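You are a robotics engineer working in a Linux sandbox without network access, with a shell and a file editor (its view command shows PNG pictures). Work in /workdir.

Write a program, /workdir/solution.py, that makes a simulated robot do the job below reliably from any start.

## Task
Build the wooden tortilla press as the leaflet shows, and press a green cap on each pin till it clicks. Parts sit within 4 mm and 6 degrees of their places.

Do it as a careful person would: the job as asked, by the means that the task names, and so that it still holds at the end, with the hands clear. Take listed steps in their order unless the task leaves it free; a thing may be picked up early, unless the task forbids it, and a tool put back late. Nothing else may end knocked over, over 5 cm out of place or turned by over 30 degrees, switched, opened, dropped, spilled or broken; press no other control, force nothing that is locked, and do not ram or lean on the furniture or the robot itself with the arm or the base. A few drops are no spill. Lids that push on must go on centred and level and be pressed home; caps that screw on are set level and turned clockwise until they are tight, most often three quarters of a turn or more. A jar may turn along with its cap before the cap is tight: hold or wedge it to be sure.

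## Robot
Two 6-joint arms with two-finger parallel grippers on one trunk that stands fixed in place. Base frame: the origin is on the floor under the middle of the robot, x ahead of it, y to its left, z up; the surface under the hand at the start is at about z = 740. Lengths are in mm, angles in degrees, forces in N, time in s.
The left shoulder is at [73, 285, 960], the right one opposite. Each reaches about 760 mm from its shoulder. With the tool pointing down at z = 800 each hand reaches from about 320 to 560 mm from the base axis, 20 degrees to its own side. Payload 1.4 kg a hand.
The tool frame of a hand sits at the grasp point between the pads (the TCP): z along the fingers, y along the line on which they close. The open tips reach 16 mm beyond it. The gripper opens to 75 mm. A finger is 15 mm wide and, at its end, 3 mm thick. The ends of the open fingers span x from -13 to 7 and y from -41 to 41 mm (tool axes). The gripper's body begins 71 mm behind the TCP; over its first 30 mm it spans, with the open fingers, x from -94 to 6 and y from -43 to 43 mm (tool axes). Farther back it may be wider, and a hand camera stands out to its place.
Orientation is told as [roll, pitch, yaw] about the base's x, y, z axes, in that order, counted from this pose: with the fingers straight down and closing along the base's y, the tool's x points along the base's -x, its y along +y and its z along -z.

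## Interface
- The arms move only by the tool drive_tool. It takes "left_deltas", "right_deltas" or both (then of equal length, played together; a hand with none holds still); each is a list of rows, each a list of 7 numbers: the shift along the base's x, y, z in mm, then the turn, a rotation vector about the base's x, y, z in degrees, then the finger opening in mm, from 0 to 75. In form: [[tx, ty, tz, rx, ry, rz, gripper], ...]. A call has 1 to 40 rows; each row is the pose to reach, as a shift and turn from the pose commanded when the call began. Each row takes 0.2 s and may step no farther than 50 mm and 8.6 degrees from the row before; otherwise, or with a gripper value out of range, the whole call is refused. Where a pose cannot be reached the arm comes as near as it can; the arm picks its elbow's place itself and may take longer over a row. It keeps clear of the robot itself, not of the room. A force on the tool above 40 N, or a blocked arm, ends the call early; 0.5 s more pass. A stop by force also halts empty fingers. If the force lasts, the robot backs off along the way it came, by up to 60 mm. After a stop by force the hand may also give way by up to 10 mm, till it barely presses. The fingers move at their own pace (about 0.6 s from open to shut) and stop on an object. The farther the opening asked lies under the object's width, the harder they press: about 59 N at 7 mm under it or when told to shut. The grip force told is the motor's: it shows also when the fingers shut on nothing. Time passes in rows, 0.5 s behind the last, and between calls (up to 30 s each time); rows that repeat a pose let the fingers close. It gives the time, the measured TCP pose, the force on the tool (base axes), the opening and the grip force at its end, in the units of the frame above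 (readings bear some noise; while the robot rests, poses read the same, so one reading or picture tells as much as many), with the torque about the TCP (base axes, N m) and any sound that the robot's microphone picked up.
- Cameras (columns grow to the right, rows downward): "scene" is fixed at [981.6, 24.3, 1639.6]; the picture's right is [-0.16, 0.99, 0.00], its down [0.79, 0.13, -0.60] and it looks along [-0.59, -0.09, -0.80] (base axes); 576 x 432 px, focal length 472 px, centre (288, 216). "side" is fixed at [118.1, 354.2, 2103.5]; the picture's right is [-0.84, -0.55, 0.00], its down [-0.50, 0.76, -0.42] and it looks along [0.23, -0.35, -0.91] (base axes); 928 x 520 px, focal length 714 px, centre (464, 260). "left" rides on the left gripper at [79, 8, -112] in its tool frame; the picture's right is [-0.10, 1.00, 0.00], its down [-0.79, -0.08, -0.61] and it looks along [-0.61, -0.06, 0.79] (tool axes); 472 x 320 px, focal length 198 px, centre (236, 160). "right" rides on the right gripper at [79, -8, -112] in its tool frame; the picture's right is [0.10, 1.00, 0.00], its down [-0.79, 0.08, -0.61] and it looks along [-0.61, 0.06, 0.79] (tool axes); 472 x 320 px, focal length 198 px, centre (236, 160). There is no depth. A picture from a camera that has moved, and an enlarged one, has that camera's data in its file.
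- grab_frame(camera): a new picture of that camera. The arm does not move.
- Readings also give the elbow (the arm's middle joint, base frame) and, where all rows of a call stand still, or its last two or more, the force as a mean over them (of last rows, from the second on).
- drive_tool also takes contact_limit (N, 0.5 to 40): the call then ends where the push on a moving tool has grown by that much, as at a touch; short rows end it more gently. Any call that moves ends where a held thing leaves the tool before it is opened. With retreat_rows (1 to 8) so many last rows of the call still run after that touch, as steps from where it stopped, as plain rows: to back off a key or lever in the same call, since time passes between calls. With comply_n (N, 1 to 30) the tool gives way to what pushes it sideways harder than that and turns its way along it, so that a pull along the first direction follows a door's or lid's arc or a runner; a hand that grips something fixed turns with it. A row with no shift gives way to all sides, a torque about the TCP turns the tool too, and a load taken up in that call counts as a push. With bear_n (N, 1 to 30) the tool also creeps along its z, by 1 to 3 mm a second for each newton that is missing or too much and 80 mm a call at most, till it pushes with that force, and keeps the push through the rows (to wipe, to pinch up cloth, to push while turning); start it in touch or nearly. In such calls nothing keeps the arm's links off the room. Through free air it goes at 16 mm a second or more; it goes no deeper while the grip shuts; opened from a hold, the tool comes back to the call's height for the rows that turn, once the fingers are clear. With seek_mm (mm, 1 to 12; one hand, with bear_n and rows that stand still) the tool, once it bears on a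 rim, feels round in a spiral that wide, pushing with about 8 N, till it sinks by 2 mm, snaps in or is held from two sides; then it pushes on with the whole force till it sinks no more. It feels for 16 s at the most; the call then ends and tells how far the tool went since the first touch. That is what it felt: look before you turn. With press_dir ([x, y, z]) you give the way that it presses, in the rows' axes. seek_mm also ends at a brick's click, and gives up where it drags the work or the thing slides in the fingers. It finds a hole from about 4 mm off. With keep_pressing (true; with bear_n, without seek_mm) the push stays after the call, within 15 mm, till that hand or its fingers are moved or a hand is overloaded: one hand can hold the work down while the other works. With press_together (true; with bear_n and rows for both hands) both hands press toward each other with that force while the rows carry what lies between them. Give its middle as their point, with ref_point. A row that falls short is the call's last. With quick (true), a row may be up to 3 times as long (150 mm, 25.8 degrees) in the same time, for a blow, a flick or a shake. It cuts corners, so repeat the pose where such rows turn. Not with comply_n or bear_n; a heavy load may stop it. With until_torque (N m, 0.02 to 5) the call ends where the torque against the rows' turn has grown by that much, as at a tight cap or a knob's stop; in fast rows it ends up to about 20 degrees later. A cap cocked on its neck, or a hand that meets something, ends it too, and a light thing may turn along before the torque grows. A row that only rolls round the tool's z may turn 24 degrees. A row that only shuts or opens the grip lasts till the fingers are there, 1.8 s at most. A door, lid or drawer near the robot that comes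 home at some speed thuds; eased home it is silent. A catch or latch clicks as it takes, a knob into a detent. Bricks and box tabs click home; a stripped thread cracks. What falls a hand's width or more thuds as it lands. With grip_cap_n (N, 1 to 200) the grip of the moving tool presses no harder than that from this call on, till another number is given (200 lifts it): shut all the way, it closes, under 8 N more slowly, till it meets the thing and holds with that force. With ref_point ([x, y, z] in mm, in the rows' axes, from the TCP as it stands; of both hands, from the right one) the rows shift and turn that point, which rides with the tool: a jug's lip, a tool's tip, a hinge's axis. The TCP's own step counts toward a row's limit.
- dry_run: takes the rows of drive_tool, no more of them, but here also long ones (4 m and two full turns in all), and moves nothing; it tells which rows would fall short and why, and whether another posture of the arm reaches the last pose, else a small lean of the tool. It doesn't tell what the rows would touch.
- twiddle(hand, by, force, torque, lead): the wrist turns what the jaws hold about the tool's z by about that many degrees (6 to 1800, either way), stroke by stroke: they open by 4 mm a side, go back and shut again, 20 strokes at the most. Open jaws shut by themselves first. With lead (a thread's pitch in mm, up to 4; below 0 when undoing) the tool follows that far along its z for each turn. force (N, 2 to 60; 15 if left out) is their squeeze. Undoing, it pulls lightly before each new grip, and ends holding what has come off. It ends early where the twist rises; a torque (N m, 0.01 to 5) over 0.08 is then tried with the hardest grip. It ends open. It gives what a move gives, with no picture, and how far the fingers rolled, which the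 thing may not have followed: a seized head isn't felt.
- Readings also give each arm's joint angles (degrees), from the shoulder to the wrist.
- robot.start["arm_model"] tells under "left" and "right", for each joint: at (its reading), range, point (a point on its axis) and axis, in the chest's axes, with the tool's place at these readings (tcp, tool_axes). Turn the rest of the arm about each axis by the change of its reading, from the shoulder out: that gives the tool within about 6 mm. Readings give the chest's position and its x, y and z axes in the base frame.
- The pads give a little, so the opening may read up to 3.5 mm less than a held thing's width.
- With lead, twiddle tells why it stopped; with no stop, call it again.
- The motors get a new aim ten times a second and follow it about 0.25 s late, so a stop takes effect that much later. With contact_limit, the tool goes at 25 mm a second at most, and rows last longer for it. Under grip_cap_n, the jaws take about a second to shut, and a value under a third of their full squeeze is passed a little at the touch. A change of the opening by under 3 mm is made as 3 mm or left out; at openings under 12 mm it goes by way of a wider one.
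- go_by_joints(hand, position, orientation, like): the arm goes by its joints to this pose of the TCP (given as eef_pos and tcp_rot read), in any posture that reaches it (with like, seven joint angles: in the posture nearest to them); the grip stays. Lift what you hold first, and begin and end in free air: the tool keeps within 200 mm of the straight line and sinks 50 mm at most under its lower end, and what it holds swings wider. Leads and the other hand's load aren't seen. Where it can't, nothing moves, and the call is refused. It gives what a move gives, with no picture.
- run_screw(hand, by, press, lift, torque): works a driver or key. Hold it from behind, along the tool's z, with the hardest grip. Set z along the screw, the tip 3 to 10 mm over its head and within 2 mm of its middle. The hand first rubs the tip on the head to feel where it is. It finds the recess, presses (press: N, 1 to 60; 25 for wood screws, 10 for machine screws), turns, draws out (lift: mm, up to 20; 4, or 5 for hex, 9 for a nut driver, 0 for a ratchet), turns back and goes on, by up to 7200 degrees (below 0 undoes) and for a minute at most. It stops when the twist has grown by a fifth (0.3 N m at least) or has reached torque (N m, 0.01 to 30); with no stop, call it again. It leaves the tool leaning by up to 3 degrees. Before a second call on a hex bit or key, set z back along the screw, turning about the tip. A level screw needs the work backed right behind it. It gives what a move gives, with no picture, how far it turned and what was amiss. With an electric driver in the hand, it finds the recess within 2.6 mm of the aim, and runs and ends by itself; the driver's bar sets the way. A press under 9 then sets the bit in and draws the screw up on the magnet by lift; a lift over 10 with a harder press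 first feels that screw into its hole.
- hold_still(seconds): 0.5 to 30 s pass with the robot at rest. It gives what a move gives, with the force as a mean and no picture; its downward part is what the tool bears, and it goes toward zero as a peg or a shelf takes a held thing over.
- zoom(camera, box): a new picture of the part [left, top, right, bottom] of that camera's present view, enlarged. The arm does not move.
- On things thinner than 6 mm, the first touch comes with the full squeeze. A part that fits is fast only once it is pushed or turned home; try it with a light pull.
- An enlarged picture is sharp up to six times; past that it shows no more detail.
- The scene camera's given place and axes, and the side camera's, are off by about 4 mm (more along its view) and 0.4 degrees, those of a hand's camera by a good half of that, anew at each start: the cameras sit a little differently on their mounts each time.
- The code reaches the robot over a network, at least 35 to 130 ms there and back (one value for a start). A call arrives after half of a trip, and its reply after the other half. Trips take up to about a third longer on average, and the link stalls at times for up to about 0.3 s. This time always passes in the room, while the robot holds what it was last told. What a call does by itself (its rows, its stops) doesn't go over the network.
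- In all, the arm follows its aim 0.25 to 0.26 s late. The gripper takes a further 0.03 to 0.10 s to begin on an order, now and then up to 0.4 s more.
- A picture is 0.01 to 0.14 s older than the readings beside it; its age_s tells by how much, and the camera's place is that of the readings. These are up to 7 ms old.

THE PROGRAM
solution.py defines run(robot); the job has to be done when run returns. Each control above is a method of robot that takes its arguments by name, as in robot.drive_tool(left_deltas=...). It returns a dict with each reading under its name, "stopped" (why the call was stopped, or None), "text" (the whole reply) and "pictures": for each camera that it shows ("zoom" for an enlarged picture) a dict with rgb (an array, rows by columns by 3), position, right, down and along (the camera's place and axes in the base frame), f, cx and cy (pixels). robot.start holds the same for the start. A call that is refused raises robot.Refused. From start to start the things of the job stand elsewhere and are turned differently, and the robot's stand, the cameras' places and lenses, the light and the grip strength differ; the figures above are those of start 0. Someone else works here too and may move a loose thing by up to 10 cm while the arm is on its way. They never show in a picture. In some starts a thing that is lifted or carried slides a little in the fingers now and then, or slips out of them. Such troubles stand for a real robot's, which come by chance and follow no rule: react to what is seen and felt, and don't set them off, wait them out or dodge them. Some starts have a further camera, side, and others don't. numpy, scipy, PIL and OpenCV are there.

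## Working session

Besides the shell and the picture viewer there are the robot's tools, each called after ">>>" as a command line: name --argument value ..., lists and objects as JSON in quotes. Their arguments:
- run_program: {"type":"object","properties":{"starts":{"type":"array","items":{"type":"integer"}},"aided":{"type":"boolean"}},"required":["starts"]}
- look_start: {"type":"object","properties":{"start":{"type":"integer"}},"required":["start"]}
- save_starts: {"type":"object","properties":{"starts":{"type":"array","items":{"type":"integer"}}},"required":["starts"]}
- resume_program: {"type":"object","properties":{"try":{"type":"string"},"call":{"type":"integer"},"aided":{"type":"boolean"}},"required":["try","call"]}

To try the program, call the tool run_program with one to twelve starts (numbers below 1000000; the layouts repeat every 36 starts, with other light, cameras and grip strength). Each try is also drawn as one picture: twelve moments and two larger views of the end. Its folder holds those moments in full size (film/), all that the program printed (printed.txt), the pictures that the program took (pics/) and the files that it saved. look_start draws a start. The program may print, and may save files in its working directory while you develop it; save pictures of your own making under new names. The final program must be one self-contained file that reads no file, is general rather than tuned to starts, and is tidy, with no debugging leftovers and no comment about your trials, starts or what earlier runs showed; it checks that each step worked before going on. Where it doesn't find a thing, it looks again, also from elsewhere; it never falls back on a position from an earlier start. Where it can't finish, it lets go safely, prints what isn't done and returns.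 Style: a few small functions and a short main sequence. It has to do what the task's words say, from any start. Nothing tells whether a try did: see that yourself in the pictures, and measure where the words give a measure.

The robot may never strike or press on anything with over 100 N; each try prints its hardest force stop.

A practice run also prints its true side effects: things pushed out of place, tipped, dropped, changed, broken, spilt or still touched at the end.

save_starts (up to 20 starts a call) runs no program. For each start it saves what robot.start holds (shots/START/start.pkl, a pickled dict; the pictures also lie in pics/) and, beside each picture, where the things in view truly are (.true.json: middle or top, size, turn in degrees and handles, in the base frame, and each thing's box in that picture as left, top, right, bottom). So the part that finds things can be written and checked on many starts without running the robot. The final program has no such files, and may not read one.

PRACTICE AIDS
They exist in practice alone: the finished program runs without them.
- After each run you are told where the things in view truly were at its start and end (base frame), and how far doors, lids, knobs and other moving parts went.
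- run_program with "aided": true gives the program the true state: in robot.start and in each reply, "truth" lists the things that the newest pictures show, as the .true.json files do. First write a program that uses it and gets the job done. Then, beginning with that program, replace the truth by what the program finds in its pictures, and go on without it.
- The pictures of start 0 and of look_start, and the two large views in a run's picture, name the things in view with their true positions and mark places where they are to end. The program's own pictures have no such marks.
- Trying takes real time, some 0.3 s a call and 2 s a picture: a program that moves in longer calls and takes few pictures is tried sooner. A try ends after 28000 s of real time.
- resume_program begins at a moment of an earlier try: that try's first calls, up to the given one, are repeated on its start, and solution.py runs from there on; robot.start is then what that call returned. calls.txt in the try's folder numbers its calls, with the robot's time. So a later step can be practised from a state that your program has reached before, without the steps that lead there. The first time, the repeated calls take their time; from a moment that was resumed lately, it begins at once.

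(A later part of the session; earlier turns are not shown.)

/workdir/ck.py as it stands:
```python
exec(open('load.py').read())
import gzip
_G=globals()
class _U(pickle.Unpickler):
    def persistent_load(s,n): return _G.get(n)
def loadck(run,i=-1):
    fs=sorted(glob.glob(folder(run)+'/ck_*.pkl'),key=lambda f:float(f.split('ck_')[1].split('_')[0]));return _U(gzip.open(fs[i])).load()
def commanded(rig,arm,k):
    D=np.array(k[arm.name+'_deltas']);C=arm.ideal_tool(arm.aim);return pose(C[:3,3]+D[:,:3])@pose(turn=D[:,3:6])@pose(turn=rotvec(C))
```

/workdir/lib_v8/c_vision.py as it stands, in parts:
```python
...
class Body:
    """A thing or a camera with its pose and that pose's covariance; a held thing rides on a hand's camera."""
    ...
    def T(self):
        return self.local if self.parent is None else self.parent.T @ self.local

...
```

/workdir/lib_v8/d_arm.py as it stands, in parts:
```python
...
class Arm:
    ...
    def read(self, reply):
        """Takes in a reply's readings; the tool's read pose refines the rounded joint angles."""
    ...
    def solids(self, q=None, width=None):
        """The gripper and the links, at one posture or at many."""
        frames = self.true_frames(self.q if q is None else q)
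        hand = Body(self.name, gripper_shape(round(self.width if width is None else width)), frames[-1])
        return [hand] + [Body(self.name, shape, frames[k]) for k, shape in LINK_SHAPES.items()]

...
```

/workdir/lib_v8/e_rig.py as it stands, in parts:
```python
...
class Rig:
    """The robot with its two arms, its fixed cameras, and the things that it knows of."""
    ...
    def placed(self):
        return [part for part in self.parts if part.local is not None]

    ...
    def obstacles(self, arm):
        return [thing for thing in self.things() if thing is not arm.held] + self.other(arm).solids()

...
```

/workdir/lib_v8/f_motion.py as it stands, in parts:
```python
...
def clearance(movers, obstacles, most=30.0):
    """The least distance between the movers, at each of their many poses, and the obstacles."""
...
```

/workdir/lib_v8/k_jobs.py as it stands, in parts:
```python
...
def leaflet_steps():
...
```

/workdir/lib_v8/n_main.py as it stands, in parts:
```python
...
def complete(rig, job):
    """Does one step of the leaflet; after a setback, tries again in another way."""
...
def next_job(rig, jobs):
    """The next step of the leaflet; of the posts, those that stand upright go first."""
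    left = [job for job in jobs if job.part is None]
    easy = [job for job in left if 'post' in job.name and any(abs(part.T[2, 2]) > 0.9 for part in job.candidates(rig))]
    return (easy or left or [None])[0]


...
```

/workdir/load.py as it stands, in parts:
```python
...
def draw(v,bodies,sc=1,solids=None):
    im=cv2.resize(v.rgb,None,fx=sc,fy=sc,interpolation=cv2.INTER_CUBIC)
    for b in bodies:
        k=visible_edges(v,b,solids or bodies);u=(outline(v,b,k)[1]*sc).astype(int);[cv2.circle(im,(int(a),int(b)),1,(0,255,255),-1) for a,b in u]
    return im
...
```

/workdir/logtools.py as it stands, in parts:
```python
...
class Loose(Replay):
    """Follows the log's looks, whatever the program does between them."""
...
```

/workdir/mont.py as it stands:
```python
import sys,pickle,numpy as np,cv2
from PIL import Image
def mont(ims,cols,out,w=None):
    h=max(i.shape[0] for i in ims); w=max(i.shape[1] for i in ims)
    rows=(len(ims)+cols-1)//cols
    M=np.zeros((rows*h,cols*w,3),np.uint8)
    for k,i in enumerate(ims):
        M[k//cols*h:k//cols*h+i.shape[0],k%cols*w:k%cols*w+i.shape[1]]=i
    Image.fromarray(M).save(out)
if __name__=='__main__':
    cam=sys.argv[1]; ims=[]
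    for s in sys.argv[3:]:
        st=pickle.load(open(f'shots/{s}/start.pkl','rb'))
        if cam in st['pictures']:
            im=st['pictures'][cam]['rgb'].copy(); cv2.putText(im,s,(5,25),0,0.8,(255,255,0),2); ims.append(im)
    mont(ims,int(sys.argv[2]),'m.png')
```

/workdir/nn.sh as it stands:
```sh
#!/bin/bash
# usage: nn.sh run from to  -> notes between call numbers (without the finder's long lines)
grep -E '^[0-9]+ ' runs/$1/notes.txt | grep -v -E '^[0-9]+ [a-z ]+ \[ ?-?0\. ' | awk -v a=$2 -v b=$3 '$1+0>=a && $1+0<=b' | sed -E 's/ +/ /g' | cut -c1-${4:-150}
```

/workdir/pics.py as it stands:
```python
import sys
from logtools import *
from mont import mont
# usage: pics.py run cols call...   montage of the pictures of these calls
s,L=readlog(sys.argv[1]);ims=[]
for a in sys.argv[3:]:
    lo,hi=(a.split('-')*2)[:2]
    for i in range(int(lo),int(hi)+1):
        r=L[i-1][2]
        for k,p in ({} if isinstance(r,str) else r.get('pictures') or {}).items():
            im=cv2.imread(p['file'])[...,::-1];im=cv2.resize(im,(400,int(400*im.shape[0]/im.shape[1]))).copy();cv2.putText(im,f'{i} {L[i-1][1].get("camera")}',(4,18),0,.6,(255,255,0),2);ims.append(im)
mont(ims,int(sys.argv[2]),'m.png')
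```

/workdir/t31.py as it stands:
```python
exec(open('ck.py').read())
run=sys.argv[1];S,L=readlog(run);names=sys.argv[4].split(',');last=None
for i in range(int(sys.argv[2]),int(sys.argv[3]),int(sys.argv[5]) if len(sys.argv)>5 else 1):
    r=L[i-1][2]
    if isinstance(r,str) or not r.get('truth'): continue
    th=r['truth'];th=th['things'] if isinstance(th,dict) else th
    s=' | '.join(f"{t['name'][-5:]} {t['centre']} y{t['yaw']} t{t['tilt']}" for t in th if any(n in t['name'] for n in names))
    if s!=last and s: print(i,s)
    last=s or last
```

```bash
cd /workdir && ./nn.sh 048_start149 898 945 260 | head -30; python3 t31.py 048_start149 848 900 'cap,pin' 1 | cut -c1-220; python3 pics.py 048_start149 3 850-852 864-868 870-873
```

```text
898 STOPPED None ['time: 1106.0', "right hand out of reach, approached as far as the arm can: row 6 (row 6: the arm would meet the robot's body; short by 5.0 mm and 0.0 degrees)", "right joints allow a turn about the tool's z of: [60.0, -180.0]"]
899 SETBACK a move fell short
899 JOB cap (40.2, 112, 61.3) 4
901 STOPPED None ['time: 1108.7', "right hand out of reach, approached as far as the arm can: row 1 (row 1: the arm would meet the robot's body; short by 3.0 mm and 0.0 degrees)", "right joints allow a turn about the tool's z of: [60.0, -180.0]"]
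902 SETBACK a move fell short
902 JOB cap (40.2, 112, 61.3) 5
904 STOPPED None ['time: 1111.5', "right hand out of reach, approached as far as the arm can: row 2 (row 2: the arm would meet the robot's body; short by 5.0 mm and 0.0 degrees)", "right joints allow a turn about the tool's z of: [60.0, -180.0]"]
905 SETBACK a move fell short
905 JOB cap (40.2, 112, 61.3) 6
907 STOPPED None ['time: 1114.1', "right hand out of reach, approached as far as the arm can: row 1 (row 1: the arm would meet the robot's body; short by 3.0 mm and 0.0 degrees)", "right joints allow a turn about the tool's z of: [60.0, -180.0]"]
908 SETBACK a move fell short
908 JOB cap (40.2, 112, 61.3) 7
910 STOPPED None ['time: 1116.9', "right hand out of reach, approached as far as the arm can: row 2 (row 2: the arm would meet the robot's body; short by 5.0 mm and 0.0 degrees)", "right joints allow a turn about the tool's z of: [60.0, -180.0]"]
911 SETBACK a move fell short
911 JOB cap (40.2, 112, 61.3) 8
913 STOPPED None ['time: 1119.6', "right hand out of reach, approached as far as the arm can: row 1 (row 1: the arm would meet the robot's body; short by 4.0 mm and 0.0 degrees)", "right joints allow a turn about the tool's z of: [10.0, -180.0]"]
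914 SETBACK a move fell short
914 JOB cap (40.2, 112, 61.3) 9
916 STOPPED None ['time: 1122.2', "right hand out of reach, approached as far as the arm can: row 1 (row 1: the arm would meet the robot's body; short by 7.0 mm and 1.0 degrees)", "right joints allow a turn about the tool's z of: [10.0, -180.0]"]
917 SETBACK a move fell short
917 GAVE UP the cap could not be fitted
920 confirm cap 0.54 186 [ 6.8 2.3 -2.2 -0.5 -4. 3. ] [0.5 0.1 0.5 0.8 0.7 0.6]
920 again cap 0.9 164 [10.9 2.5 -1.2 -0.9 2.1 0.9] [0.5 0.4 0.9 0.5 0.5 0.3 0.4 0.4 0.6 0.4 0.5 0.5]
935 confirm cap 0.85 268 [-3.6 0.6 -0.7 -3.8 -0.6 -6.1] [0.1 0.1 0.1 0.6 0.4 0.4]
939 END
848 e pin [541.0, -106.0, 838.0] y-91.0 t90 | e pin [540.0, 118.0, 812.0] y-89.0 t90 | n cap [364.0, 63.0, 762.0] y-88.0 t90 | n cap [583.0, -107.0, 838.0] y-90.0 t90
849 e pin [541.0, -106.0, 838.0] y-91.0 t90 | e pin [540.0, 118.0, 812.0] y-89.0 t90 | n cap [364.0, 64.0, 762.0] y-88.0 t90 | n cap [583.0, -107.0, 838.0] y-90.0 t90
850 e pin [541.0, -106.0, 838.0] y-91.0 t90 | e pin [540.0, 118.0, 812.0] y-89.0 t90 | n cap [365.0, 63.0, 806.0] y-88.0 t90 | n cap [583.0, -107.0, 838.0] y-90.0 t90
853 e pin [541.0, -106.0, 838.0] y-91.0 t90 | e pin [540.0, 118.0, 812.0] y-89.0 t90 | n cap [619.0, 121.0, 835.0] y-99.0 t84 | n cap [583.0, -107.0, 838.0] y-90.0 t90
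854 e pin [541.0, -106.0, 838.0] y-91.0 t90 | e pin [540.0, 118.0, 812.0] y-89.0 t90 | n cap [603.0, 121.0, 812.0] y-92.0 t88 | n cap [583.0, -107.0, 838.0] y-90.0 t90
859 e pin [541.0, -106.0, 838.0] y-91.0 t90 | e pin [540.0, 118.0, 812.0] y-89.0 t90 | n cap [602.0, 121.0, 812.0] y-92.0 t88 | n cap [583.0, -107.0, 838.0] y-90.0 t90
860 e pin [541.0, -106.0, 838.0] y-91.0 t90 | e pin [541.0, 117.0, 812.0] y-91.0 t90 | n cap [602.0, 120.0, 812.0] y-92.0 t88 | n cap [583.0, -107.0, 838.0] y-90.0 t90
861 e pin [541.0, -106.0, 838.0] y-91.0 t90 | e pin [541.0, 117.0, 812.0] y-91.0 t90 | n cap [602.0, 120.0, 811.0] y-92.0 t88 | n cap [583.0, -107.0, 838.0] y-90.0 t90
863 e pin [541.0, -106.0, 838.0] y-91.0 t90 | e pin [541.0, 117.0, 812.0] y-88.0 t90 | n cap [602.0, 120.0, 811.0] y-92.0 t88 | n cap [583.0, -107.0, 838.0] y-90.0 t90
864 e pin [541.0, -106.0, 838.0] y-91.0 t90 | e pin [542.0, 118.0, 812.0] y-89.0 t90 | n cap [601.0, 120.0, 811.0] y-92.0 t88 | n cap [583.0, -107.0, 838.0] y-90.0 t90
869 e pin [541.0, -106.0, 838.0] y-90.0 t90 | e pin [542.0, 118.0, 812.0] y-89.0 t90 | n cap [598.0, 116.0, 817.0] y-94.0 t88 | n cap [583.0, -107.0, 838.0] y-90.0 t90
870 e pin [541.0, -106.0, 838.0] y-90.0 t90 | e pin [542.0, 118.0, 812.0] y-89.0 t90 | n cap [596.0, 116.0, 815.0] y-93.0 t88 | n cap [583.0, -107.0, 838.0] y-90.0 t90
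871 e pin [541.0, -106.0, 838.0] y-90.0 t90 | e pin [542.0, 118.0, 812.0] y-89.0 t90 | n cap [596.0, 116.0, 814.0] y-94.0 t88 | n cap [583.0, -107.0, 838.0] y-90.0 t90
872 e pin [541.0, -106.0, 838.0] y-90.0 t90 | e pin [542.0, 118.0, 812.0] y-89.0 t90 | n cap [596.0, 116.0, 813.0] y-94.0 t88 | n cap [583.0, -107.0, 838.0] y-90.0 t90
873 e pin [541.0, -106.0, 838.0] y-90.0 t90 | e pin [542.0, 118.0, 812.0] y-89.0 t90 | n cap [595.0, 117.0, 811.0] y-93.0 t88 | n cap [583.0, -107.0, 838.0] y-90.0 t90
874 e pin [541.0, -106.0, 838.0] y-90.0 t90 | e pin [542.0, 118.0, 812.0] y-89.0 t90 | n cap [593.0, 118.0, 812.0] y-96.0 t87 | n cap [583.0, -106.0, 838.0] y-90.0 t90
875 e pin [541.0, -106.0, 838.0] y-90.0 t90 | e pin [542.0, 118.0, 812.0] y-90.0 t90 | n cap [588.0, 118.0, 812.0] y-92.0 t89 | n cap [583.0, -106.0, 838.0] y-90.0 t90
876 e pin [541.0, -106.0, 838.0] y-90.0 t90 | e pin [542.0, 117.0, 813.0] y-90.0 t89 | n cap [592.0, 116.0, 814.0] y-93.0 t88 | n cap [583.0, -106.0, 838.0] y-90.0 t90
877 e pin [541.0, -106.0, 838.0] y-90.0 t90 | e pin [542.0, 117.0, 813.0] y-89.0 t89 | n cap [595.0, 115.0, 815.0] y-93.0 t88 | n cap [583.0, -106.0, 838.0] y-90.0 t90
878 e pin [541.0, -106.0, 838.0] y-90.0 t90 | e pin [542.0, 117.0, 813.0] y-89.0 t88 | n cap [597.0, 113.0, 818.0] y-91.0 t89 | n cap [583.0, -106.0, 838.0] y-90.0 t90
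879 e pin [541.0, -106.0, 838.0] y-90.0 t90 | e pin [542.0, 118.0, 813.0] y-89.0 t89 | n cap [597.0, 112.0, 817.0] y-92.0 t89 | n cap [583.0, -106.0, 838.0] y-90.0 t90
880 e pin [541.0, -106.0, 838.0] y-90.0 t90 | e pin [542.0, 118.0, 813.0] y-89.0 t89 | n cap [596.0, 112.0, 815.0] y-94.0 t88 | n cap [583.0, -106.0, 838.0] y-90.0 t90
881 e pin [541.0, -106.0, 838.0] y-90.0 t90 | e pin [540.0, 120.0, 813.0] y-88.0 t88 | n cap [594.0, 116.0, 815.0] y-101.0 t84 | n cap [583.0, -105.0, 838.0] y-90.0 t90
882 e pin [541.0, -106.0, 838.0] y-90.0 t90 | e pin [540.0, 119.0, 814.0] y-88.0 t87 | n cap [593.0, 115.0, 826.0] y-100.0 t85 | n cap [583.0, -106.0, 838.0] y-90.0 t90
883 e pin [541.0, -106.0, 838.0] y-90.0 t90 | e pin [538.0, 118.0, 812.0] y-90.0 t90 | n cap [584.0, 113.0, 828.0] y-97.0 t88 | n cap [583.0, -106.0, 838.0] y-90.0 t90
889 e pin [540.0, -106.0, 838.0] y-91.0 t90 | e pin [537.0, 118.0, 812.0] y-90.0 t90 | n cap [443.0, 111.0, 822.0] y-131.0 t79 | n cap [581.0, -107.0, 838.0] y-91.0 t90
891 e pin [540.0, -106.0, 838.0] y-91.0 t90 | e pin [537.0, 118.0, 812.0] y-90.0 t90 | n cap [439.0, 115.0, 829.0] y-132.0 t82 | n cap [581.0, -107.0, 838.0] y-91.0 t90
892 e pin [540.0, -106.0, 838.0] y-91.0 t90 | e pin [537.0, 118.0, 812.0] y-90.0 t90 | n cap [399.0, 103.0, 829.0] y-135.0 t87 | n cap [581.0, -107.0, 838.0] y-91.0 t90
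895 e pin [540.0, -106.0, 838.0] y-91.0 t90 | e pin [537.0, 118.0, 812.0] y-90.0 t90 | n cap [378.0, 102.0, 829.0] y-137.0 t93 | n cap [581.0, -107.0, 838.0] y-91.0 t90
896 e pin [540.0, -106.0, 838.0] y-91.0 t90 | e pin [537.0, 118.0, 812.0] y-90.0 t90 | n cap [377.0, 102.0, 829.0] y-137.0 t93 | n cap [581.0, -107.0, 838.0] y-91.0 t90
```

View /workdir/m.png

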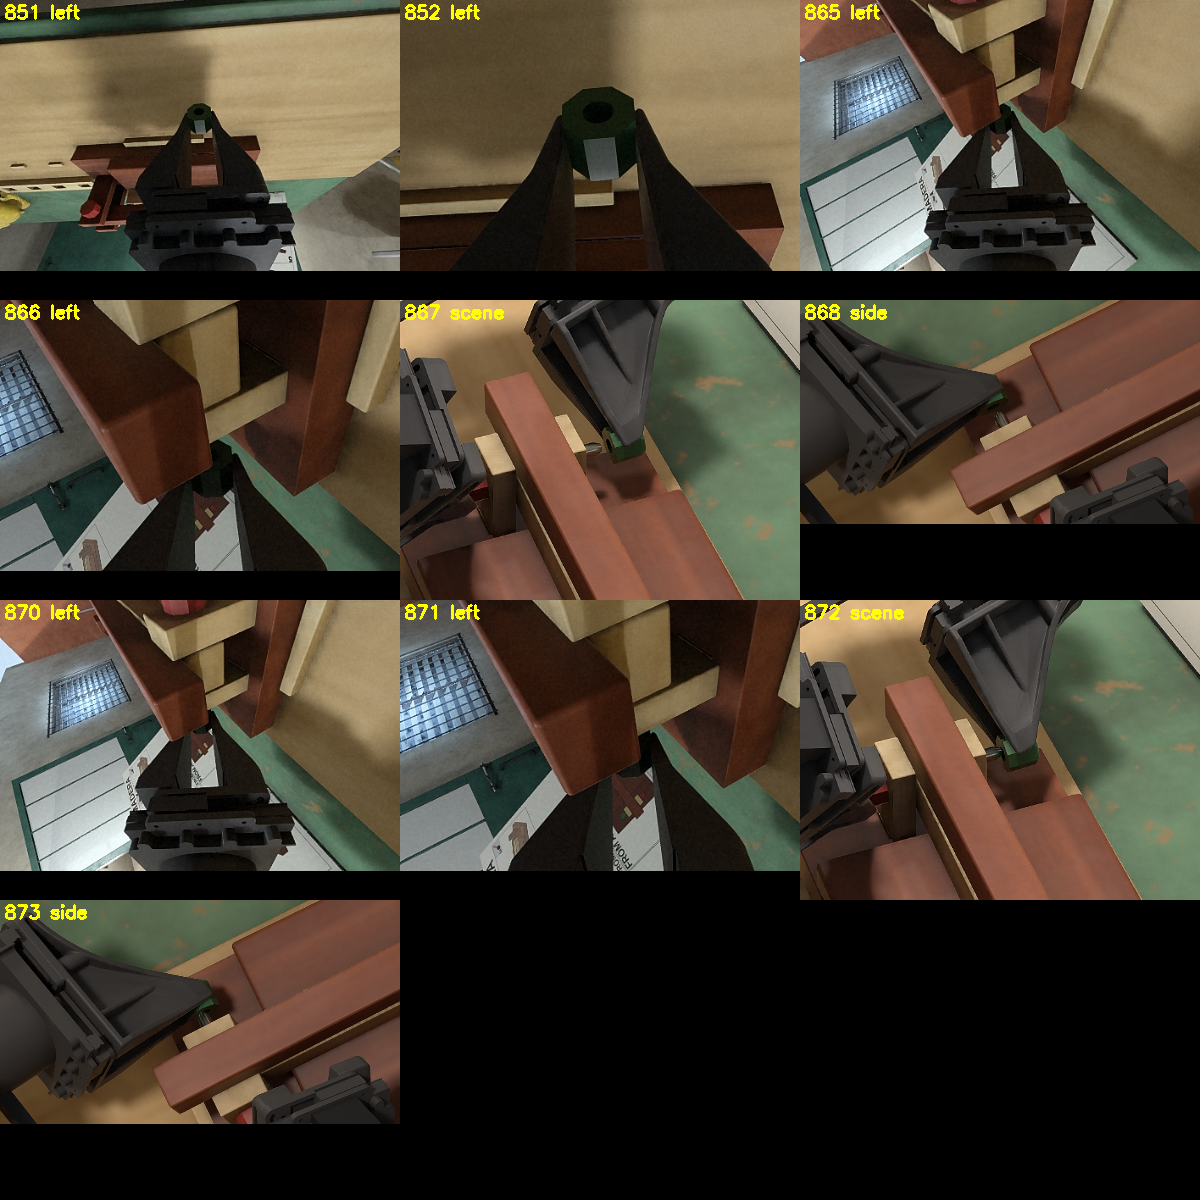

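```bash
cd /workdir && grep CHECKPOINT runs/048_start157/notes.txt | tr '\n' ' '; echo; a=$(grep CHECKPOINT runs/048_start157/notes.txt | tail -1 | cut -d' ' -f1); ./nn.sh 048_start157 $a 1400 210 | grep -v -E "step|sounded" | head -70
```

```text
83 CHECKPOINT tall post 124.8 118 CHECKPOINT short post 166.0 152 CHECKPOINT tall post 206.7 187 CHECKPOINT short post 250.8 249 CHECKPOINT lid 307.0 291 CHECKPOINT pin 363.1 994 CHECKPOINT lever 961.3 1169 CHECKPOINT pin 1156.1 
1169 CHECKPOINT pin 1156.1
1169 JOB cap (40.2, -112, 86.3) 0
1169 plan cap 7.24 0 [(0, 1, 3), (5, 1, 3)] 2
1169 plan cap 7.32 0 [(0, 1, 115), (17, 1, 115)] 2
1173 confirm cap 0.87 214 [-0.2 -0.2 0.4 -0.7 0.2 -0.4] [0.3 0.2 0.6 0.7 0.5 0.4]
1174 arrive [ 0.3 -0.6 0.4 -0.2 -0.2 0.1]
1175 width 19.6
1178 confirm cap 0.89 163 [ 1.1 1.2 -2.3 0. -0. 0.2] [0.3 0.1 0.4 0.7 0.5 0.4]
1178 plan cap 6.73 0 [(0, 1, 224), (5, 1, 224)] 2
1179 brace left [ 0.9 0.1 -0.3] [0. 1. 0.2] [ 50.2 30.7 130.5 -44.6 139.1 15.5]
1183 confirm pin 0.89 140 [ 0. 0.4 -0.2 1.2 0. 0.8] [0.1 0.3 0.2 0.8 0.3 0.3]
1190 width 20.2 [-0.9 -0.4 1. -0.4 0.3 -0.4]
1194 confirm cap 0.78 238 [-1.3 -0.1 -1.3 -0. -1. 0.6] [0.1 0.1 0.2 0.6 0.5 0.4]
1198 confirm cap 0.73 235 [ 0.2 -0. -0.2 -0.3 -0.2 -0.1] [0.1 0.1 0.2 0.5 0.5 0.3]
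1205 lined up [16.2 -5.9 -2. 0.2 -0.5 -0.1] [ 0. 0. -0.]
1210 confirm cap 0.69 231 [ 0.6 0. -0.9 0. -0.4 0.3] [0.1 0.1 0.2 0.5 0.5 0.3]
1210 again cap 0.76 218 [-6.3 0.3 -3.5 -0.2 0. -0.2] [0.7 0.6 0.7 0.7 0.6 0.6 0.6 0.7 0.7 0.7 0.6 0.6 0.6 0.6 0.7 0.6 0.6 0.6 0.7 0.6 0.7 0.6 0.6 0.7 0.7 0.7 0.6 0.6 0.7 0.7 0.7 0.7 0.7 0.6 0.6 0.6 0.7 0.6 0.7 
1213 lined up [14.8 -0.8 -0.2 0.6 -0.9 -0.2] [-0. -0.4 -0.1]
1219 confirm cap 0.71 255 [-0.5 -0. 1.2 0.1 0.2 -0.1] [0.1 0.1 0.2 0.3 0.5 0.3]
1219 again cap 0.7 266 [-1.3 0.6 1.1 1.3 -1.7 -2. ] [0.7 0.7 0.7 0.7 0.7 0.7 0.7 0.7 0.7 0.7 0.7 0.7 0.7 0.7 0.7 0.7 0.7 0.7 0.7 0.7 0.6 0.7 0.7 0.6 0.7 0.7 0.7 0.6 0.7 0.7 0.7 0.6 0.6 0.7 0.7 0.7 0.7 0.7 0.7 0
1226 lined up [13.6 -0.7 -2.4 2.8 -1.8 -0.7] [ 0. 0. -0.5]
1232 confirm cap 0.6 285 [-0. -0.2 -0.5 -0.1 1.4 -0.1] [0.1 0.1 0.3 0.3 0.5 0.3]
1232 again cap 0.8 271 [ 7.9 -0.6 1.9 -1.3 1.5 0. ] [0.6 0.7 0.6 0.6 0.7 0.6 0.6 0.7 0.6 0.6 0.7 0.7 0.6 0.6 0.7 0.6 0.7 0.6 0.6 0.7 0.6 0.6 0.6 0.6 0.7 0.6 0.6 0.6 0.6 0.6 0.8]
1233 STOPPED stopped in row 2 (right hand): the force on the tool passed its limit at 40 N (the readings are from after the stop); the commanded pose is now the measured one ['time: 1240.9', "right joints allow
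1234 SETBACK stopped in row 2 (right hand): the force on the tool passed its limit at 40 N (the readings are from after the stop); the commanded pose is now the measured one
1234 JOB cap (40.2, -112, 86.3) 1
1240 confirm cap 0.73 269 [ -1.2 -0.2 3.4 1.4 -18.5 -1.5] [0.1 0.1 0.2 0.6 0.4 0.4]
1240 SETBACK no way to take the cap
1240 JOB cap (40.2, -112, 86.3) 2
1243 confirm cap 0.69 236 [-0.2 -0.4 0.8 -0.5 -0.9 -2.5] [0.1 0.1 0.2 0.6 0.4 0.5]
1243 again cap 0.77 234 [-17.4 -1.3 40.2 1.9 52.5 4.4] [0.7 0.7 0.7 0.8 0.7 0.7 0.7 0.6 0.7 0.7 0.7 0.7 0.7 0.6 0.7 0.7 0.7 0.7 0.6 0.7 0.7 0.6 0.6 0.6 0.7 0.7 0.5 0.7 0.6 0.8 0.7 0.7 0.6 0.6 0.8]
1243 plan cap 28.39 0 [(0, 1, 224), (7, 1, 224)] 7
1243 plan cap 28.39 0 [(0, 1, 224), (7, 1, 224)] 7
1244 SETBACK no way to back the pin
1244 JOB cap (40.2, -112, 86.3) 3
1247 confirm cap 0.52 251 [-2. -0.1 2.3 -0.5 -1.7 3.8] [0.2 0.1 0.1 0.7 0.4 0.4]
1247 again cap 0.69 255 [ 24. -0.3 9.5 -9.2 -28.1 6.6] [0.5 0.5 0.5 0.5 0.6 0.6 0.6 0.5 0.5 0.3 0.5 0.5 0.6 0.7 0.5 0.5 0.4 0.7 0.7 0.5 0.6 0.4 0.5 0.6 0.6 0.5 0.5 0.5 0.5 0.5 0.6 0.5 0.6 0.6 0.5 0.5 0.5 0.6 0.
1247 plan cap 6.59 0 [(0, 1, 224), (5, 1, 224)] 2
1248 brace left [ 1. 0.1 -0.1] [-0. 0.8 0.6] [ 54.8 43.5 127.3 -68.7 150.4 -22.5]
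1252 confirm pin 0.84 157 [-2.9 0.7 -1.4 5.3 -1.9 -1.2] [0.1 0.4 0.3 0.9 0.4 0.5]
1258 width 20.3 [ 0.4 0.6 1.3 -0.6 1. 0.5]
1262 confirm cap 0.66 251 [-1.3 0.2 -0.8 -0.2 -1.9 -1.4] [0.1 0.1 0.2 0.6 0.5 0.4]
1262 again cap 0.68 246 [-3.8 -0.1 -3.2 -2. 14.2 -2.1] [0.7 0.7 0.6 0.6 0.6 0.7 0.7 0.6 0.7 0.6 0.6 0.6 0.6 0.7 0.6 0.6 0.6 0.6 0.7 0.7 0.6 0.6 0.6 0.7 0.6 0.7 0.7 0.6 0.6 0.7 0.5 0.6 0.7 0.6 0.6 0.6 0.6 0.7 0.
1266 confirm cap 0.61 178 [ 1.2 0.2 0.6 -0.7 -2.9 -0.8] [0.2 0.1 0.2 0.5 0.6 0.4]
1266 again cap 0.63 131 [-6.2 0.5 0.8 1.9 12.9 2.9] [0.6 0.6 0.6 0.6 0.6 0.6 0.6 0.6 0.6 0.6 0.6 0.6 0.6 0.6 0.6 0.6 0.6 0.6 0.6 0.6 0.6 0.6 0.6 0.6 0.6 0.6 0.6 0.6 0.6 0.5 0.6 0.6 0.6 0.6 0.6 0.6 0.5 0.6 0.6 0
1273 lined up [17.6 -0.9 1.5 0.4 1.2 -0. ] [ 0. 0. -0.]
1278 confirm cap 0.61 181 [ 1.4 0.4 0.2 0.1 0.6 -0.3] [0.2 0.1 0.1 0.4 0.5 0.3]
1278 again cap 0.65 182 [ 1.9 0.4 0.7 0.4 -5.2 -2.2] [0.6 0.6 0.6 0.6 0.6 0.6 0.6 0.6 0.5 0.6 0.5 0.6 0.6 0.6 0.6 0.5 0.6 0.5 0.6 0.6 0.6 0.6 0.6 0.6 0.6 0.6 0.6 0.7 0.7 0.6 0.6 0.6 0.5 0.6 0.6 0.6 0.6 0.6 0.7 
1285 lined up [18.8 2.3 2.8 -0.7 -4.4 -0.1] [ 0. 0.1 -0.1]
1290 confirm cap 0.56 127 [ 0.3 -0.4 1.5 0. 0.8 -0.2] [0.2 0.1 0.2 0.4 0.6 0.3]
1290 again cap 0.58 107 [ 0.9 2.7 -2.9 -0.3 7.3 0.2] [0.6 0.6 0.6 0.6 0.6 0.6 0.5 0.6 0.5 0.6 0.6 0.5 0.5 0.5 0.5 0.5 0.5 0.6 0.5 0.6 0.5 0.5 0.5 0.5 0.6 0.6 0.5 0.6 0.6 0.6 0.5 0.5 0.5 0.5 0.6 0.6 0.5 0.6 0.5 
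1290 SETBACK the cap is not where it should be
1290 JOB cap (40.2, -112, 86.3) 4
1296 confirm cap 0.55 99 [ 0.3 0.1 -1.2 1.4 15.4 0.2] [0.5 1.3 0.8 1. 0.8 0.7]
1296 again cap 0.74 226 [-18. -2.7 23.5 1. -58.2 -14.6] [0.5 0.6 0.7 0.7 0.5 0.6 0.5 0.6 0.7 0.6 0.6 0.6 0.6 0.5 0.6 0.5 0.6 0.7 0.4 0.4 0.5 0.5 0.5 0.5 0.6 0.7 0.6 0.6 0.4 0.6 0.5 0.5 0.7 0.5 0.6 0.4 0.6 0.7 0
1296 SETBACK no way to take the cap
1296 JOB cap (40.2, -112, 86.3) 5
1301 confirm cap 0.69 227 [ 0.4 -0.5 3.6 2. -10.5 -0.9] [0.1 0.1 0.2 0.6 0.7 0.4]
1301 again cap 0.76 186 [ 22.1 -1.3 0.2 -7.3 -16.9 -8.4] [0.7 0.7 0.5 0.7 0.7 0.7 0.7 0.7 0.7 0.8 0.7 0.6 0.6 0.7 0.7 0.7 0.7 0.7 0.7 0.6 0.7 0.7 0.7 0.7 0.7 0.7 0.6 0.7 0.6 0.6 0.6 0.7 0.7 0.7 0.7 0.7 0.7 0.7 
1301 SETBACK no way to take the cap
1301 JOB cap (40.2, -112, 86.3) 6
1303 STOPPED None ['time: 1346.3', "left hand out of reach, approached as far as the arm can: row 10 (row 10: the arm would meet the robot's body; short by 7.0 mm and 0.0 degrees)", "left joints allow a turn ab
1304 SETBACK a move fell short
1304 JOB cap (40.2, -112, 86.3) 7
1306 STOPPED None ['time: 1349.3', "left hand out of reach, approached as far as the arm can: row 3 (row 3: the arm would meet the robot's body; short by 7.0 mm and 0.0 degrees)", "left joints allow a turn abou
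1307 SETBACK a move fell short
1307 JOB cap (40.2, -112, 86.3) 8
1309 STOPPED None ['time: 1352.1', "left hand out of reach, approached as far as the arm can: row 2 (row 2: the arm would meet the robot's body; short by 4.0 mm and 0.0 degrees)", "left joints allow a turn abou
1310 SETBACK a move fell short
1310 JOB cap (40.2, -112, 86.3) 9
```

```bash
cd /workdir && a=$(grep CHECKPOINT runs/048_start155/notes.txt | tail -1 | cut -d' ' -f1); ./nn.sh 048_start155 $a 1400 160 | grep -v -E "step|JOB|no way" | head -30;  python3 t31.py 048_start155 $a 178 'short' 1 | cut -c1-220
```

```text
162 CHECKPOINT tall post 243.7
162 plan short post 14.54 25 [(0, 1, 108), (19, 1, 108), (19, 0, 130), (1, 0, 130)] 77
166 confirm short post 0.79 350 [-0.5 -0.8 0. -1.6 2.4 -0.1] [0.2 0.2 0.2 0.2 0.1 0.4]
168 arrive [ 1.2 -0.3 1. -0.1 0.3 0. ]
169 width 20.8
169 SETBACK the fingers missed the short post
177 GAVE UP the short post could not be fitted
178 END
162  post [564.0, 17.0, 793.0] y90.0 t0 |  post [695.0, -513.0, 747.0] y-141.0 t90
169  post [564.0, 17.0, 793.0] y90.0 t0 |  post [707.0, -510.0, 747.0] y-115.0 t90
```

```bash
cd /workdir && python3 t31.py 048_start157 1190 1240 'cap' 3 | cut -c1-150;  python3 pics.py 048_start157 3 1177-1178 1192-1194 1209-1210 1231-1232
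```

```text
1190 n cap [337.0, -55.0, 762.0] y-90.0 t90 | n cap [552.0, 40.0, 830.0] y-92.0 t90
1196 n cap [337.0, -55.0, 762.0] y-90.0 t90 | n cap [546.0, 38.0, 825.0] y-95.0 t92
1199 n cap [337.0, -55.0, 762.0] y-90.0 t90 | n cap [547.0, 38.0, 827.0] y-95.0 t91
1202 n cap [337.0, -55.0, 762.0] y-90.0 t90 | n cap [548.0, 40.0, 829.0] y-92.0 t90
1205 n cap [337.0, -55.0, 762.0] y-90.0 t90 | n cap [548.0, 42.0, 830.0] y-93.0 t90
1208 n cap [337.0, -55.0, 762.0] y-90.0 t90 | n cap [547.0, 41.0, 830.0] y-93.0 t91
1211 n cap [337.0, -55.0, 762.0] y-90.0 t90 | n cap [550.0, 42.0, 835.0] y-92.0 t90
1214 n cap [337.0, -55.0, 762.0] y-90.0 t90 | n cap [549.0, 39.0, 838.0] y-91.0 t90
1217 n cap [337.0, -55.0, 762.0] y-90.0 t90 | n cap [550.0, 39.0, 838.0] y-92.0 t91
1220 n cap [337.0, -55.0, 762.0] y-90.0 t90 | n cap [552.0, 39.0, 831.0] y-89.0 t89
1223 n cap [337.0, -55.0, 762.0] y-90.0 t90 | n cap [553.0, 40.0, 837.0] y-89.0 t89
1226 n cap [337.0, -55.0, 762.0] y-90.0 t90 | n cap [552.0, 41.0, 834.0] y-89.0 t89
1229 n cap [337.0, -55.0, 762.0] y-90.0 t90 | n cap [549.0, 36.0, 838.0] y-83.0 t87
1232 n cap [337.0, -55.0, 762.0] y-90.0 t90 | n cap [544.0, 31.0, 824.0] y-90.0 t90
1235 n cap [337.0, -55.0, 762.0] y-90.0 t90 | n cap [537.0, 27.0, 794.0] y-95.0 t93
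```

View /workdir/m.png

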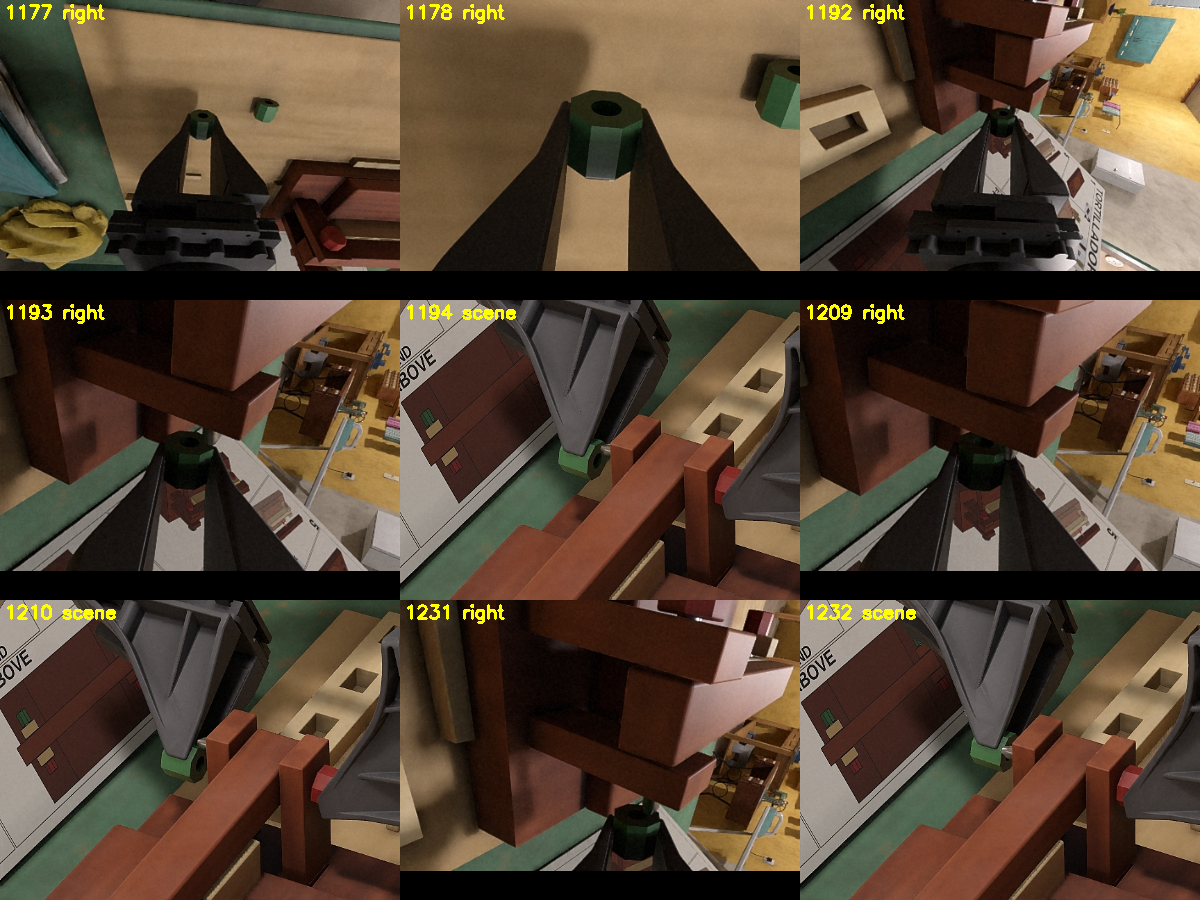

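```bash
cd /workdir && cat > t74.py <<'E'
# replay from a checkpoint, printing the state after each drive:  t74.py run ck upto from [show calls]
exec(open('ck.py').read())
run=sys.argv[1];rig=loadck(run,int(sys.argv[2]));R=rig.robot=Loose(run,int(sys.argv[3]));R.rig=rig;R.i=rig.calls;first=int(sys.argv[4])
show=[int(x) for x in sys.argv[5].split(',')] if len(sys.argv)>5 else [];ims=[]
np.set_printoptions(precision=1,suppress=True,linewidth=220)
def note(*a):
    if R.i>=first and 'confirm' in str(a[0]): print(R.i,*[round(float(x),2) if isinstance(x,(float,np.floating)) else x for x in a[:5]])
_d=Rig.drive
def drive(s,paths,**k):
    _d(s,paths,**k)
    if R.i>=first:
        for arm in paths:
            sol=arm.solids();near=sorted((float(clearance([Body('',b.shape,b.T[None])],[t])[0]),n,t.name) for n,b in zip(('hand','upper','fore','wrist','cam'),sol) for t in s.obstacles(arm))[:2]
            print(R.i,arm.name[0],'q',arm.q,'aim-q',arm.aim-arm.q,'F',np.array(R.last[arm.name+'_force']),[(round(a,1),b,c) for a,b,c in near])
Rig.drive=drive
_obs=observe
def observe(rig,views,parts=()):
    f=_obs(rig,views,parts)
    if R.i in show: ims.extend(draw(v,[rig.stage,*parts],2,[rig.stage]+rig.placed()) for v in views[1:])
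    return f
jobs=leaflet_steps()
for j in jobs: j.part=next(o.part for o in rig.jobs if o.place==j.place)
try: complete(rig,next_job(rig,jobs))
except EndOfLog as e: print(e)
if ims: cv2.imwrite('m.png',np.vstack([np.hstack([cv2.resize(i,(700,480),interpolation=cv2.INTER_AREA) for i in (ims+[ims[0]*0])[k:k+2]]) for k in range(0,len(ims),2)])[...,::-1])
E
python3 t74.py 048_start157 7 1207 1179 1194 2>&1 | cut -c1-230
```

```text
1179 r q [19.1 72.1 44.4 29.3 33.9 38.9] aim-q [ 0.   1.1 -0.9 -0.8  0.2 -0.5] F [ 1.1 -0.7  0.6] [(10.9, 'hand', 'pin'), (22.9, 'hand', 'tall post')]
1180 l q [ 56.3  23.8 135.2 -38.6 143.7  20.4] aim-q [-0.2  1.1 -0.2 -0.7  0.5  0.3] F [-0.4  0.6  3.2] [(29.8, 'hand', 'pin'), (30.0, 'cam', '')]
1183   confirm pin 0.89 140 [ 0.   0.4 -0.2  1.2  0.   0.8]
1184 l q [ 53.   28.5 130.7 -40.8 142.4  17.9] aim-q [-0.5  1.2 -0.9 -0.7 -0.6 -0.8] F [-1.9  2.8  1.8] [(6.0, 'hand', 'pin'), (19.6, 'hand', 'tall post')]
1185 l q [ 52.7  28.5 130.6 -39.4 142.4  18. ] aim-q [-0.5  0.  -0.6  1.5  0.1 -0.1] F [-0.5  1.1  0.6] [(4.1, 'hand', 'pin'), (19.7, 'hand', 'tall post')]
1186 l q [ 52.9  28.4 130.6 -38.6 142.4  18.1] aim-q [-0.2  0.1 -0.7  1.3  0.2 -0. ] F [-1.7  1.5 -0.3] [(4.8, 'hand', 'pin'), (21.0, 'hand', 'tall post')]
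1187 l q [ 50.9  31.3 128.8 -42.3 140.7  15.9] aim-q [-0.6  1.1 -0.9 -1.4 -0.9 -0.8] F [-4.4  2.2  2.6] [(2.0, 'hand', 'pin'), (4.6, 'hand', 'tall post')]
1188 l q [ 50.4  31.2 128.7 -41.9 140.6  15.2] aim-q [-0.4  0.1 -0.6  1.4  0.2 -0.5] F [-1.5  0.3  0.3] [(2.4, 'hand', 'tall post'), (4.6, 'hand', 'pin')]
1189 l q [ 50.6  31.2 128.6 -41.5 140.7  15.9] aim-q [-0.2  0.1 -0.6  1.5  0.1  0.9] F [-0.1  0.7 -0.5] [(2.9, 'hand', 'tall post'), (5.0, 'hand', 'pin')]
1190 l q [ 50.6  31.2 128.7 -41.5 140.7  16.4] aim-q [-0.2  0.1 -0.6  1.5  0.1  0.4] F [-0.2  0.6 -0.1] [(-0.4, 'hand', 'pin'), (2.9, 'hand', 'tall post')]
1191 l q [ 50.3  31.6 128.2 -41.9 140.6  15.9] aim-q [-0.6  1.2 -1.7  0.1 -1.  -0.2] F [-6.3  4.1  3.1] [(-1.2, 'hand', 'pin'), (0.7, 'hand', 'tall post')]
1194   confirm cap 0.78 238 [-1.3 -0.1 -1.3 -0.  -1.   0.6]
1195 r q [19.  71.6 45.8 29.9 33.7 38.8] aim-q [ 0.  -2.  -0.1  0.9 -1.8 -0.3] F [ 9.3  2.6 -3.1] [(5.7, 'hand', 'pin'), (18.9, 'hand', 'tall post')]
1198   confirm cap 0.73 235 [ 0.2 -0.  -0.2 -0.3 -0.2 -0.1]
1199 r q [18.7 71.6 46.2 28.8 33.  39.2] aim-q [-0.3 -0.2 -0.5 -1.8 -4.2  1.4] F [-4.9 -0.6 -0.5] [(7.2, 'hand', 'pin'), (19.9, 'hand', 'tall post')]
1200 r q [19.1 71.5 46.  28.9 33.2 39.3] aim-q [ 0.5 -2.7  0.1 -0.1 -0.3 -0. ] F [ 5.8  1.  -4. ] [(7.3, 'hand', 'pin'), (20.1, 'hand', 'tall post')]
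1201 r q [19.5 71.1 45.1 31.2 35.2 37.7] aim-q [ 0.6  0.2 -2.1  0.6 -2.2  0.1] F [-11.7  -4.8  -2. ] [(6.8, 'hand', 'pin'), (19.5, 'hand', 'tall post')]
1202 r q [19.3 71.6 45.  29.7 33.8 38.5] aim-q [ 0.1 -0.7 -0.  -0.6 -2.9  0.9] F [ 7.5  1.6 -1.3] [(7.4, 'hand', 'pin'), (20.2, 'hand', 'tall post')]
1203 r q [19.  71.5 45.8 28.9 33.4 38.9] aim-q [-0.3  0.  -0.9 -0.3 -3.1  1.2] F [-7.2 -1.5 -0.8] [(7.7, 'hand', 'pin'), (20.6, 'hand', 'tall post')]
1204 r q [19.1 71.6 46.1 27.9 32.8 39.8] aim-q [-0.1 -0.3 -0.4 -0.7 -3.6  1.2] F [-3.2 -0.5 -1.8] [(7.5, 'hand', 'pin'), (20.4, 'hand', 'tall post')]
1205 r q [19.1 71.4 46.1 28.  32.7 39.2] aim-q [-0.1 -2.1 -0.1 -0.  -2.6  0.6] F [ 9.   3.  -2.4] [(7.2, 'hand', 'pin'), (20.2, 'hand', 'tall post')]
1206 r q [19.1 71.3 47.2 27.4 32.  39.1] aim-q [-0.1 -0.  -1.2  2.1 -3.5  0.1] F [-9.2 -1.5 -2.5] [(3.8, 'hand', 'pin'), (17.1, 'hand', 'tall post')]
1207 r q [19.4 72.  44.5 30.3 33.7 38.3] aim-q [ 0.   0.4 -1.   0.8 -0.2 -0.2] F [-4.  -0.1 -0.2] [(7.7, 'hand', 'pin'), (20.6, 'hand', 'tall post')]
diverged 1207
```

View /workdir/m.png

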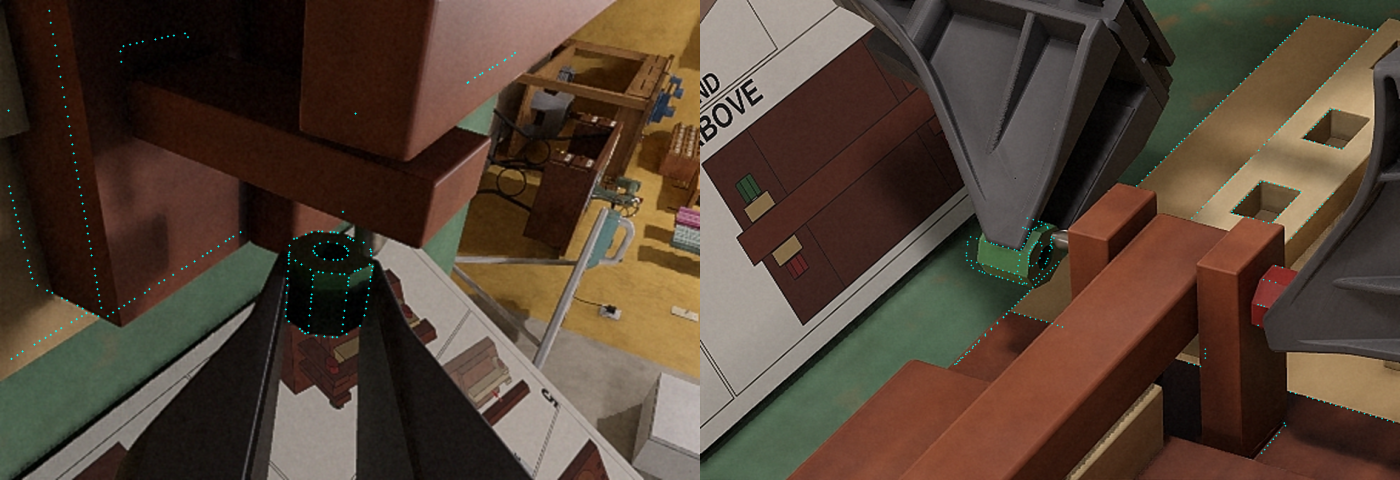

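```bash
cd /workdir && ./nn.sh 048_start157 291 400 120 | head -60; python3 t31.py 048_start157 330 994 'lever,tall' 60 | cut -c1-200
```

```text
291 CHECKPOINT pin 363.1
291 JOB lever (0, 11.5, 86) 0
291 plan lever 4.39 0 [(0, 0, 13), (1, 0, 13)] 2
295 confirm lever 0.89 383 [-0.5 -0.9 1.4 1.1 -1.2 0.4] [0.2 0.5 0.5 0.2 0.8 0.1]
297 arrive [-1.4 0.8 -0.3 -0.3 -0.2 0.3]
298 width 27.8
302 confirm lever 0.9 344 [-0.3 -0.7 0.5 -0. 0.4 0.3] [0.1 0.6 0.5 0.4 0.7 0.1]
302 plan lever 3.47 0 [(0, 0, 108), (1, 0, 108)] 2
306 confirm lever 0.87 358 [-0.1 0.8 0.2 -0.2 0.9 -0. ] [0.1 0.4 0.3 0.2 0.6 0.1]
309 confirm lever 0.88 162 [ 0. 0. 0.3 -0.3 -0.1 0. ] [0.1 0.9 0.5 0.5 0.6 0.1]
316 lined up [-0.5 0.1 34.9 0.1 -0.3 0.3] [ 0. -0. 0.]
319 confirm lever 0.88 163 [ 0.1 -0. 0.2 0.3 -0.2 -0.1] [0.1 1.5 0.6 0.5 0.7 0.1]
319 step [ 2.5 -0.7 32.3 0.1 -0.9 0.2]
322 confirm lever 0.88 165 [ 0.1 0.2 0. -0.1 -0.4 -0. ] [0.1 2. 0.6 0.5 0.8 0.1]
322 step [ 2.4 -1.1 31. -0. -1.3 -0.2]
325 confirm lever 0.86 168 [ 0.1 0.1 -0. -0. -0.4 0. ] [0.1 2.1 0.6 0.5 0.8 0.1]
326 lined up [-0.4 -0.5 34.2 -0.3 -0.3 0.2] [ 0.1 -0.2 0. ]
329 confirm lever 0.87 167 [-0. 0.1 0.1 0.1 0.1 -0. ] [0.2 2.4 0.6 0.5 0.8 0.1]
329 step [ 1. -1.5 30.1 -0.3 -0.4 0. ]
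332 confirm lever 0.88 149 [ 0.1 0.3 0.2 -0.2 -0.2 -0. ] [0.2 2.6 0.7 0.5 0.9 0.1]
332 step [-1. 0.1 16.7 0.1 1. 0.2]
333 step [-0.8 -0.6 7.2 0.1 0.4 0. ]
334 step [ 0.4 0.3 3.5 0.3 -0. 0.1]
335 step [ 0.8 0.2 2.3 0.1 -0.1 0. ]
338 confirm lever 0.85 138 [ 0.1 2.2 0.1 0.8 -0.9 -0.1] [0.2 2.4 0.6 0.5 0.8 0.1]
345 lined up [-1. 0.5 6.4 -0.3 -0.4 0.5] [0. 0. 0.]
346 step [ 0.5 0.2 3.9 -0. -0.5 0.3]
347 step [ 1.2 -0.1 3.7 -0.2 -0.4 0.3]
350 confirm lever 0.88 149 [ 0.1 0.8 0.4 -0.1 -0.5 -0. ] [0.2 2.3 0.6 0.5 0.8 0.1]
357 lined up [-0.5 0.5 8.4 0. -0.3 0.3] [-0.3 0.2 0. ]
358 step [-0.6 1.1 3.4 0. -0.2 0.2]
359 step [ 1. 0.3 3.6 -0. -0.4 0.2]
362 confirm lever 0.85 152 [ 0.1 0.6 0.1 0.2 -0.2 -0.1] [0.2 2.3 0.6 0.5 0.7 0.1]
367 lined up [-0.5 1.6 7.9 0.1 -0.1 0. ] [-0.4 1.5 0. ]
368 step [-1. 1.3 3.5 0.1 -0.1 0. ]
369 step [-0.8 1.5 1.7 0.2 -0.2 -0. ]
371 confirm lever 0.86 158 [ 0.2 -0.5 0.5 0.6 -1.7 0. ] [0.2 2.4 0.7 0.5 0.6 0.1]
371 sideways [ 0.3 -1. -1.3]
377 confirm lever 0.87 395 [-0.6 -5.6 -2.4 0.7 0.8 -0.2] [0.2 0.4 0.4 0.1 0.8 0.1]
377 miss lever [-0.7 -4.8 1.2 1.5 -1.2 -0.2]
377 miss lever [-0.7 -4.8 1.2 1.5 -1.2 -0.2]
377 JOB lever (0, 11.5, 86) 1
390 miss lever [-1.3 -3.7 2.6 1.6 -0.3 -0. ]
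390 miss lever [-1.3 -3.7 2.6 1.6 -0.3 -0. ]
390 plan lever 4.03 0 [(0, 0, 14), (1, 0, 14)] 2
394 confirm lever 0.88 378 [-0. 0.1 -0.1 0.1 -0.4 0.1] [0.2 0.4 0.4 0.1 1. 0.1]
397 arrive [ 0.1 0.9 0.1 -0.1 -0.2 0.2]
398 width 27.8
330  post [514.0, 42.0, 806.0] y90.0 t0 |  post [470.0, 43.0, 806.0] y-90.0 t1 | lever [491.0, 164.0, 854.0] y-90.0 t1
390  post [514.0, 42.0, 806.0] y90.0 t0 |  post [469.0, 43.0, 806.0] y-90.0 t1 | lever [490.0, 162.0, 840.0] y-90.0 t2
450  post [514.0, 43.0, 806.0] y90.0 t0 |  post [470.0, 43.0, 806.0] y-90.0 t0 | lever [496.0, 164.0, 868.0] y-91.0 t2
510  post [514.0, 43.0, 806.0] y90.0 t0 |  post [470.0, 43.0, 806.0] y-90.0 t0 | lever [495.0, 165.0, 870.0] y-90.0 t3
570  post [514.0, 43.0, 806.0] y90.0 t0 |  post [470.0, 43.0, 806.0] y-90.0 t0 | lever [491.0, 166.0, 882.0] y-90.0 t1
630  post [514.0, 43.0, 806.0] y90.0 t0 |  post [470.0, 43.0, 806.0] y-90.0 t0 | lever [494.0, 163.0, 867.0] y-90.0 t2
690  post [514.0, 43.0, 806.0] y90.0 t0 |  post [470.0, 43.0, 806.0] y-90.0 t0 | lever [494.0, 165.0, 868.0] y-90.0 t2
750  post [514.0, 42.0, 806.0] y90.0 t0 |  post [470.0, 43.0, 806.0] y-90.0 t0 | lever [494.0, 164.0, 868.0] y-90.0 t1
810  post [514.0, 43.0, 806.0] y90.0 t0 |  post [470.0, 43.0, 806.0] y-90.0 t0 | lever [492.0, 164.0, 849.0] y-90.0 t1
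870  post [514.0, 42.0, 806.0] y90.0 t0 |  post [470.0, 43.0, 806.0] y-90.0 t0 | lever [492.0, 163.0, 867.0] y-90.0 t2
930  post [514.0, 43.0, 806.0] y90.0 t0 |  post [470.0, 43.0, 806.0] y-90.0 t0 | lever [493.0, 162.0, 838.0] y-90.0 t0
990  post [514.0, 43.0, 806.0] y90.0 t0 |  post [470.0, 43.0, 806.0] y-90.0 t0 | lever [492.0, 165.0, 838.0] y-90.0 t0
```

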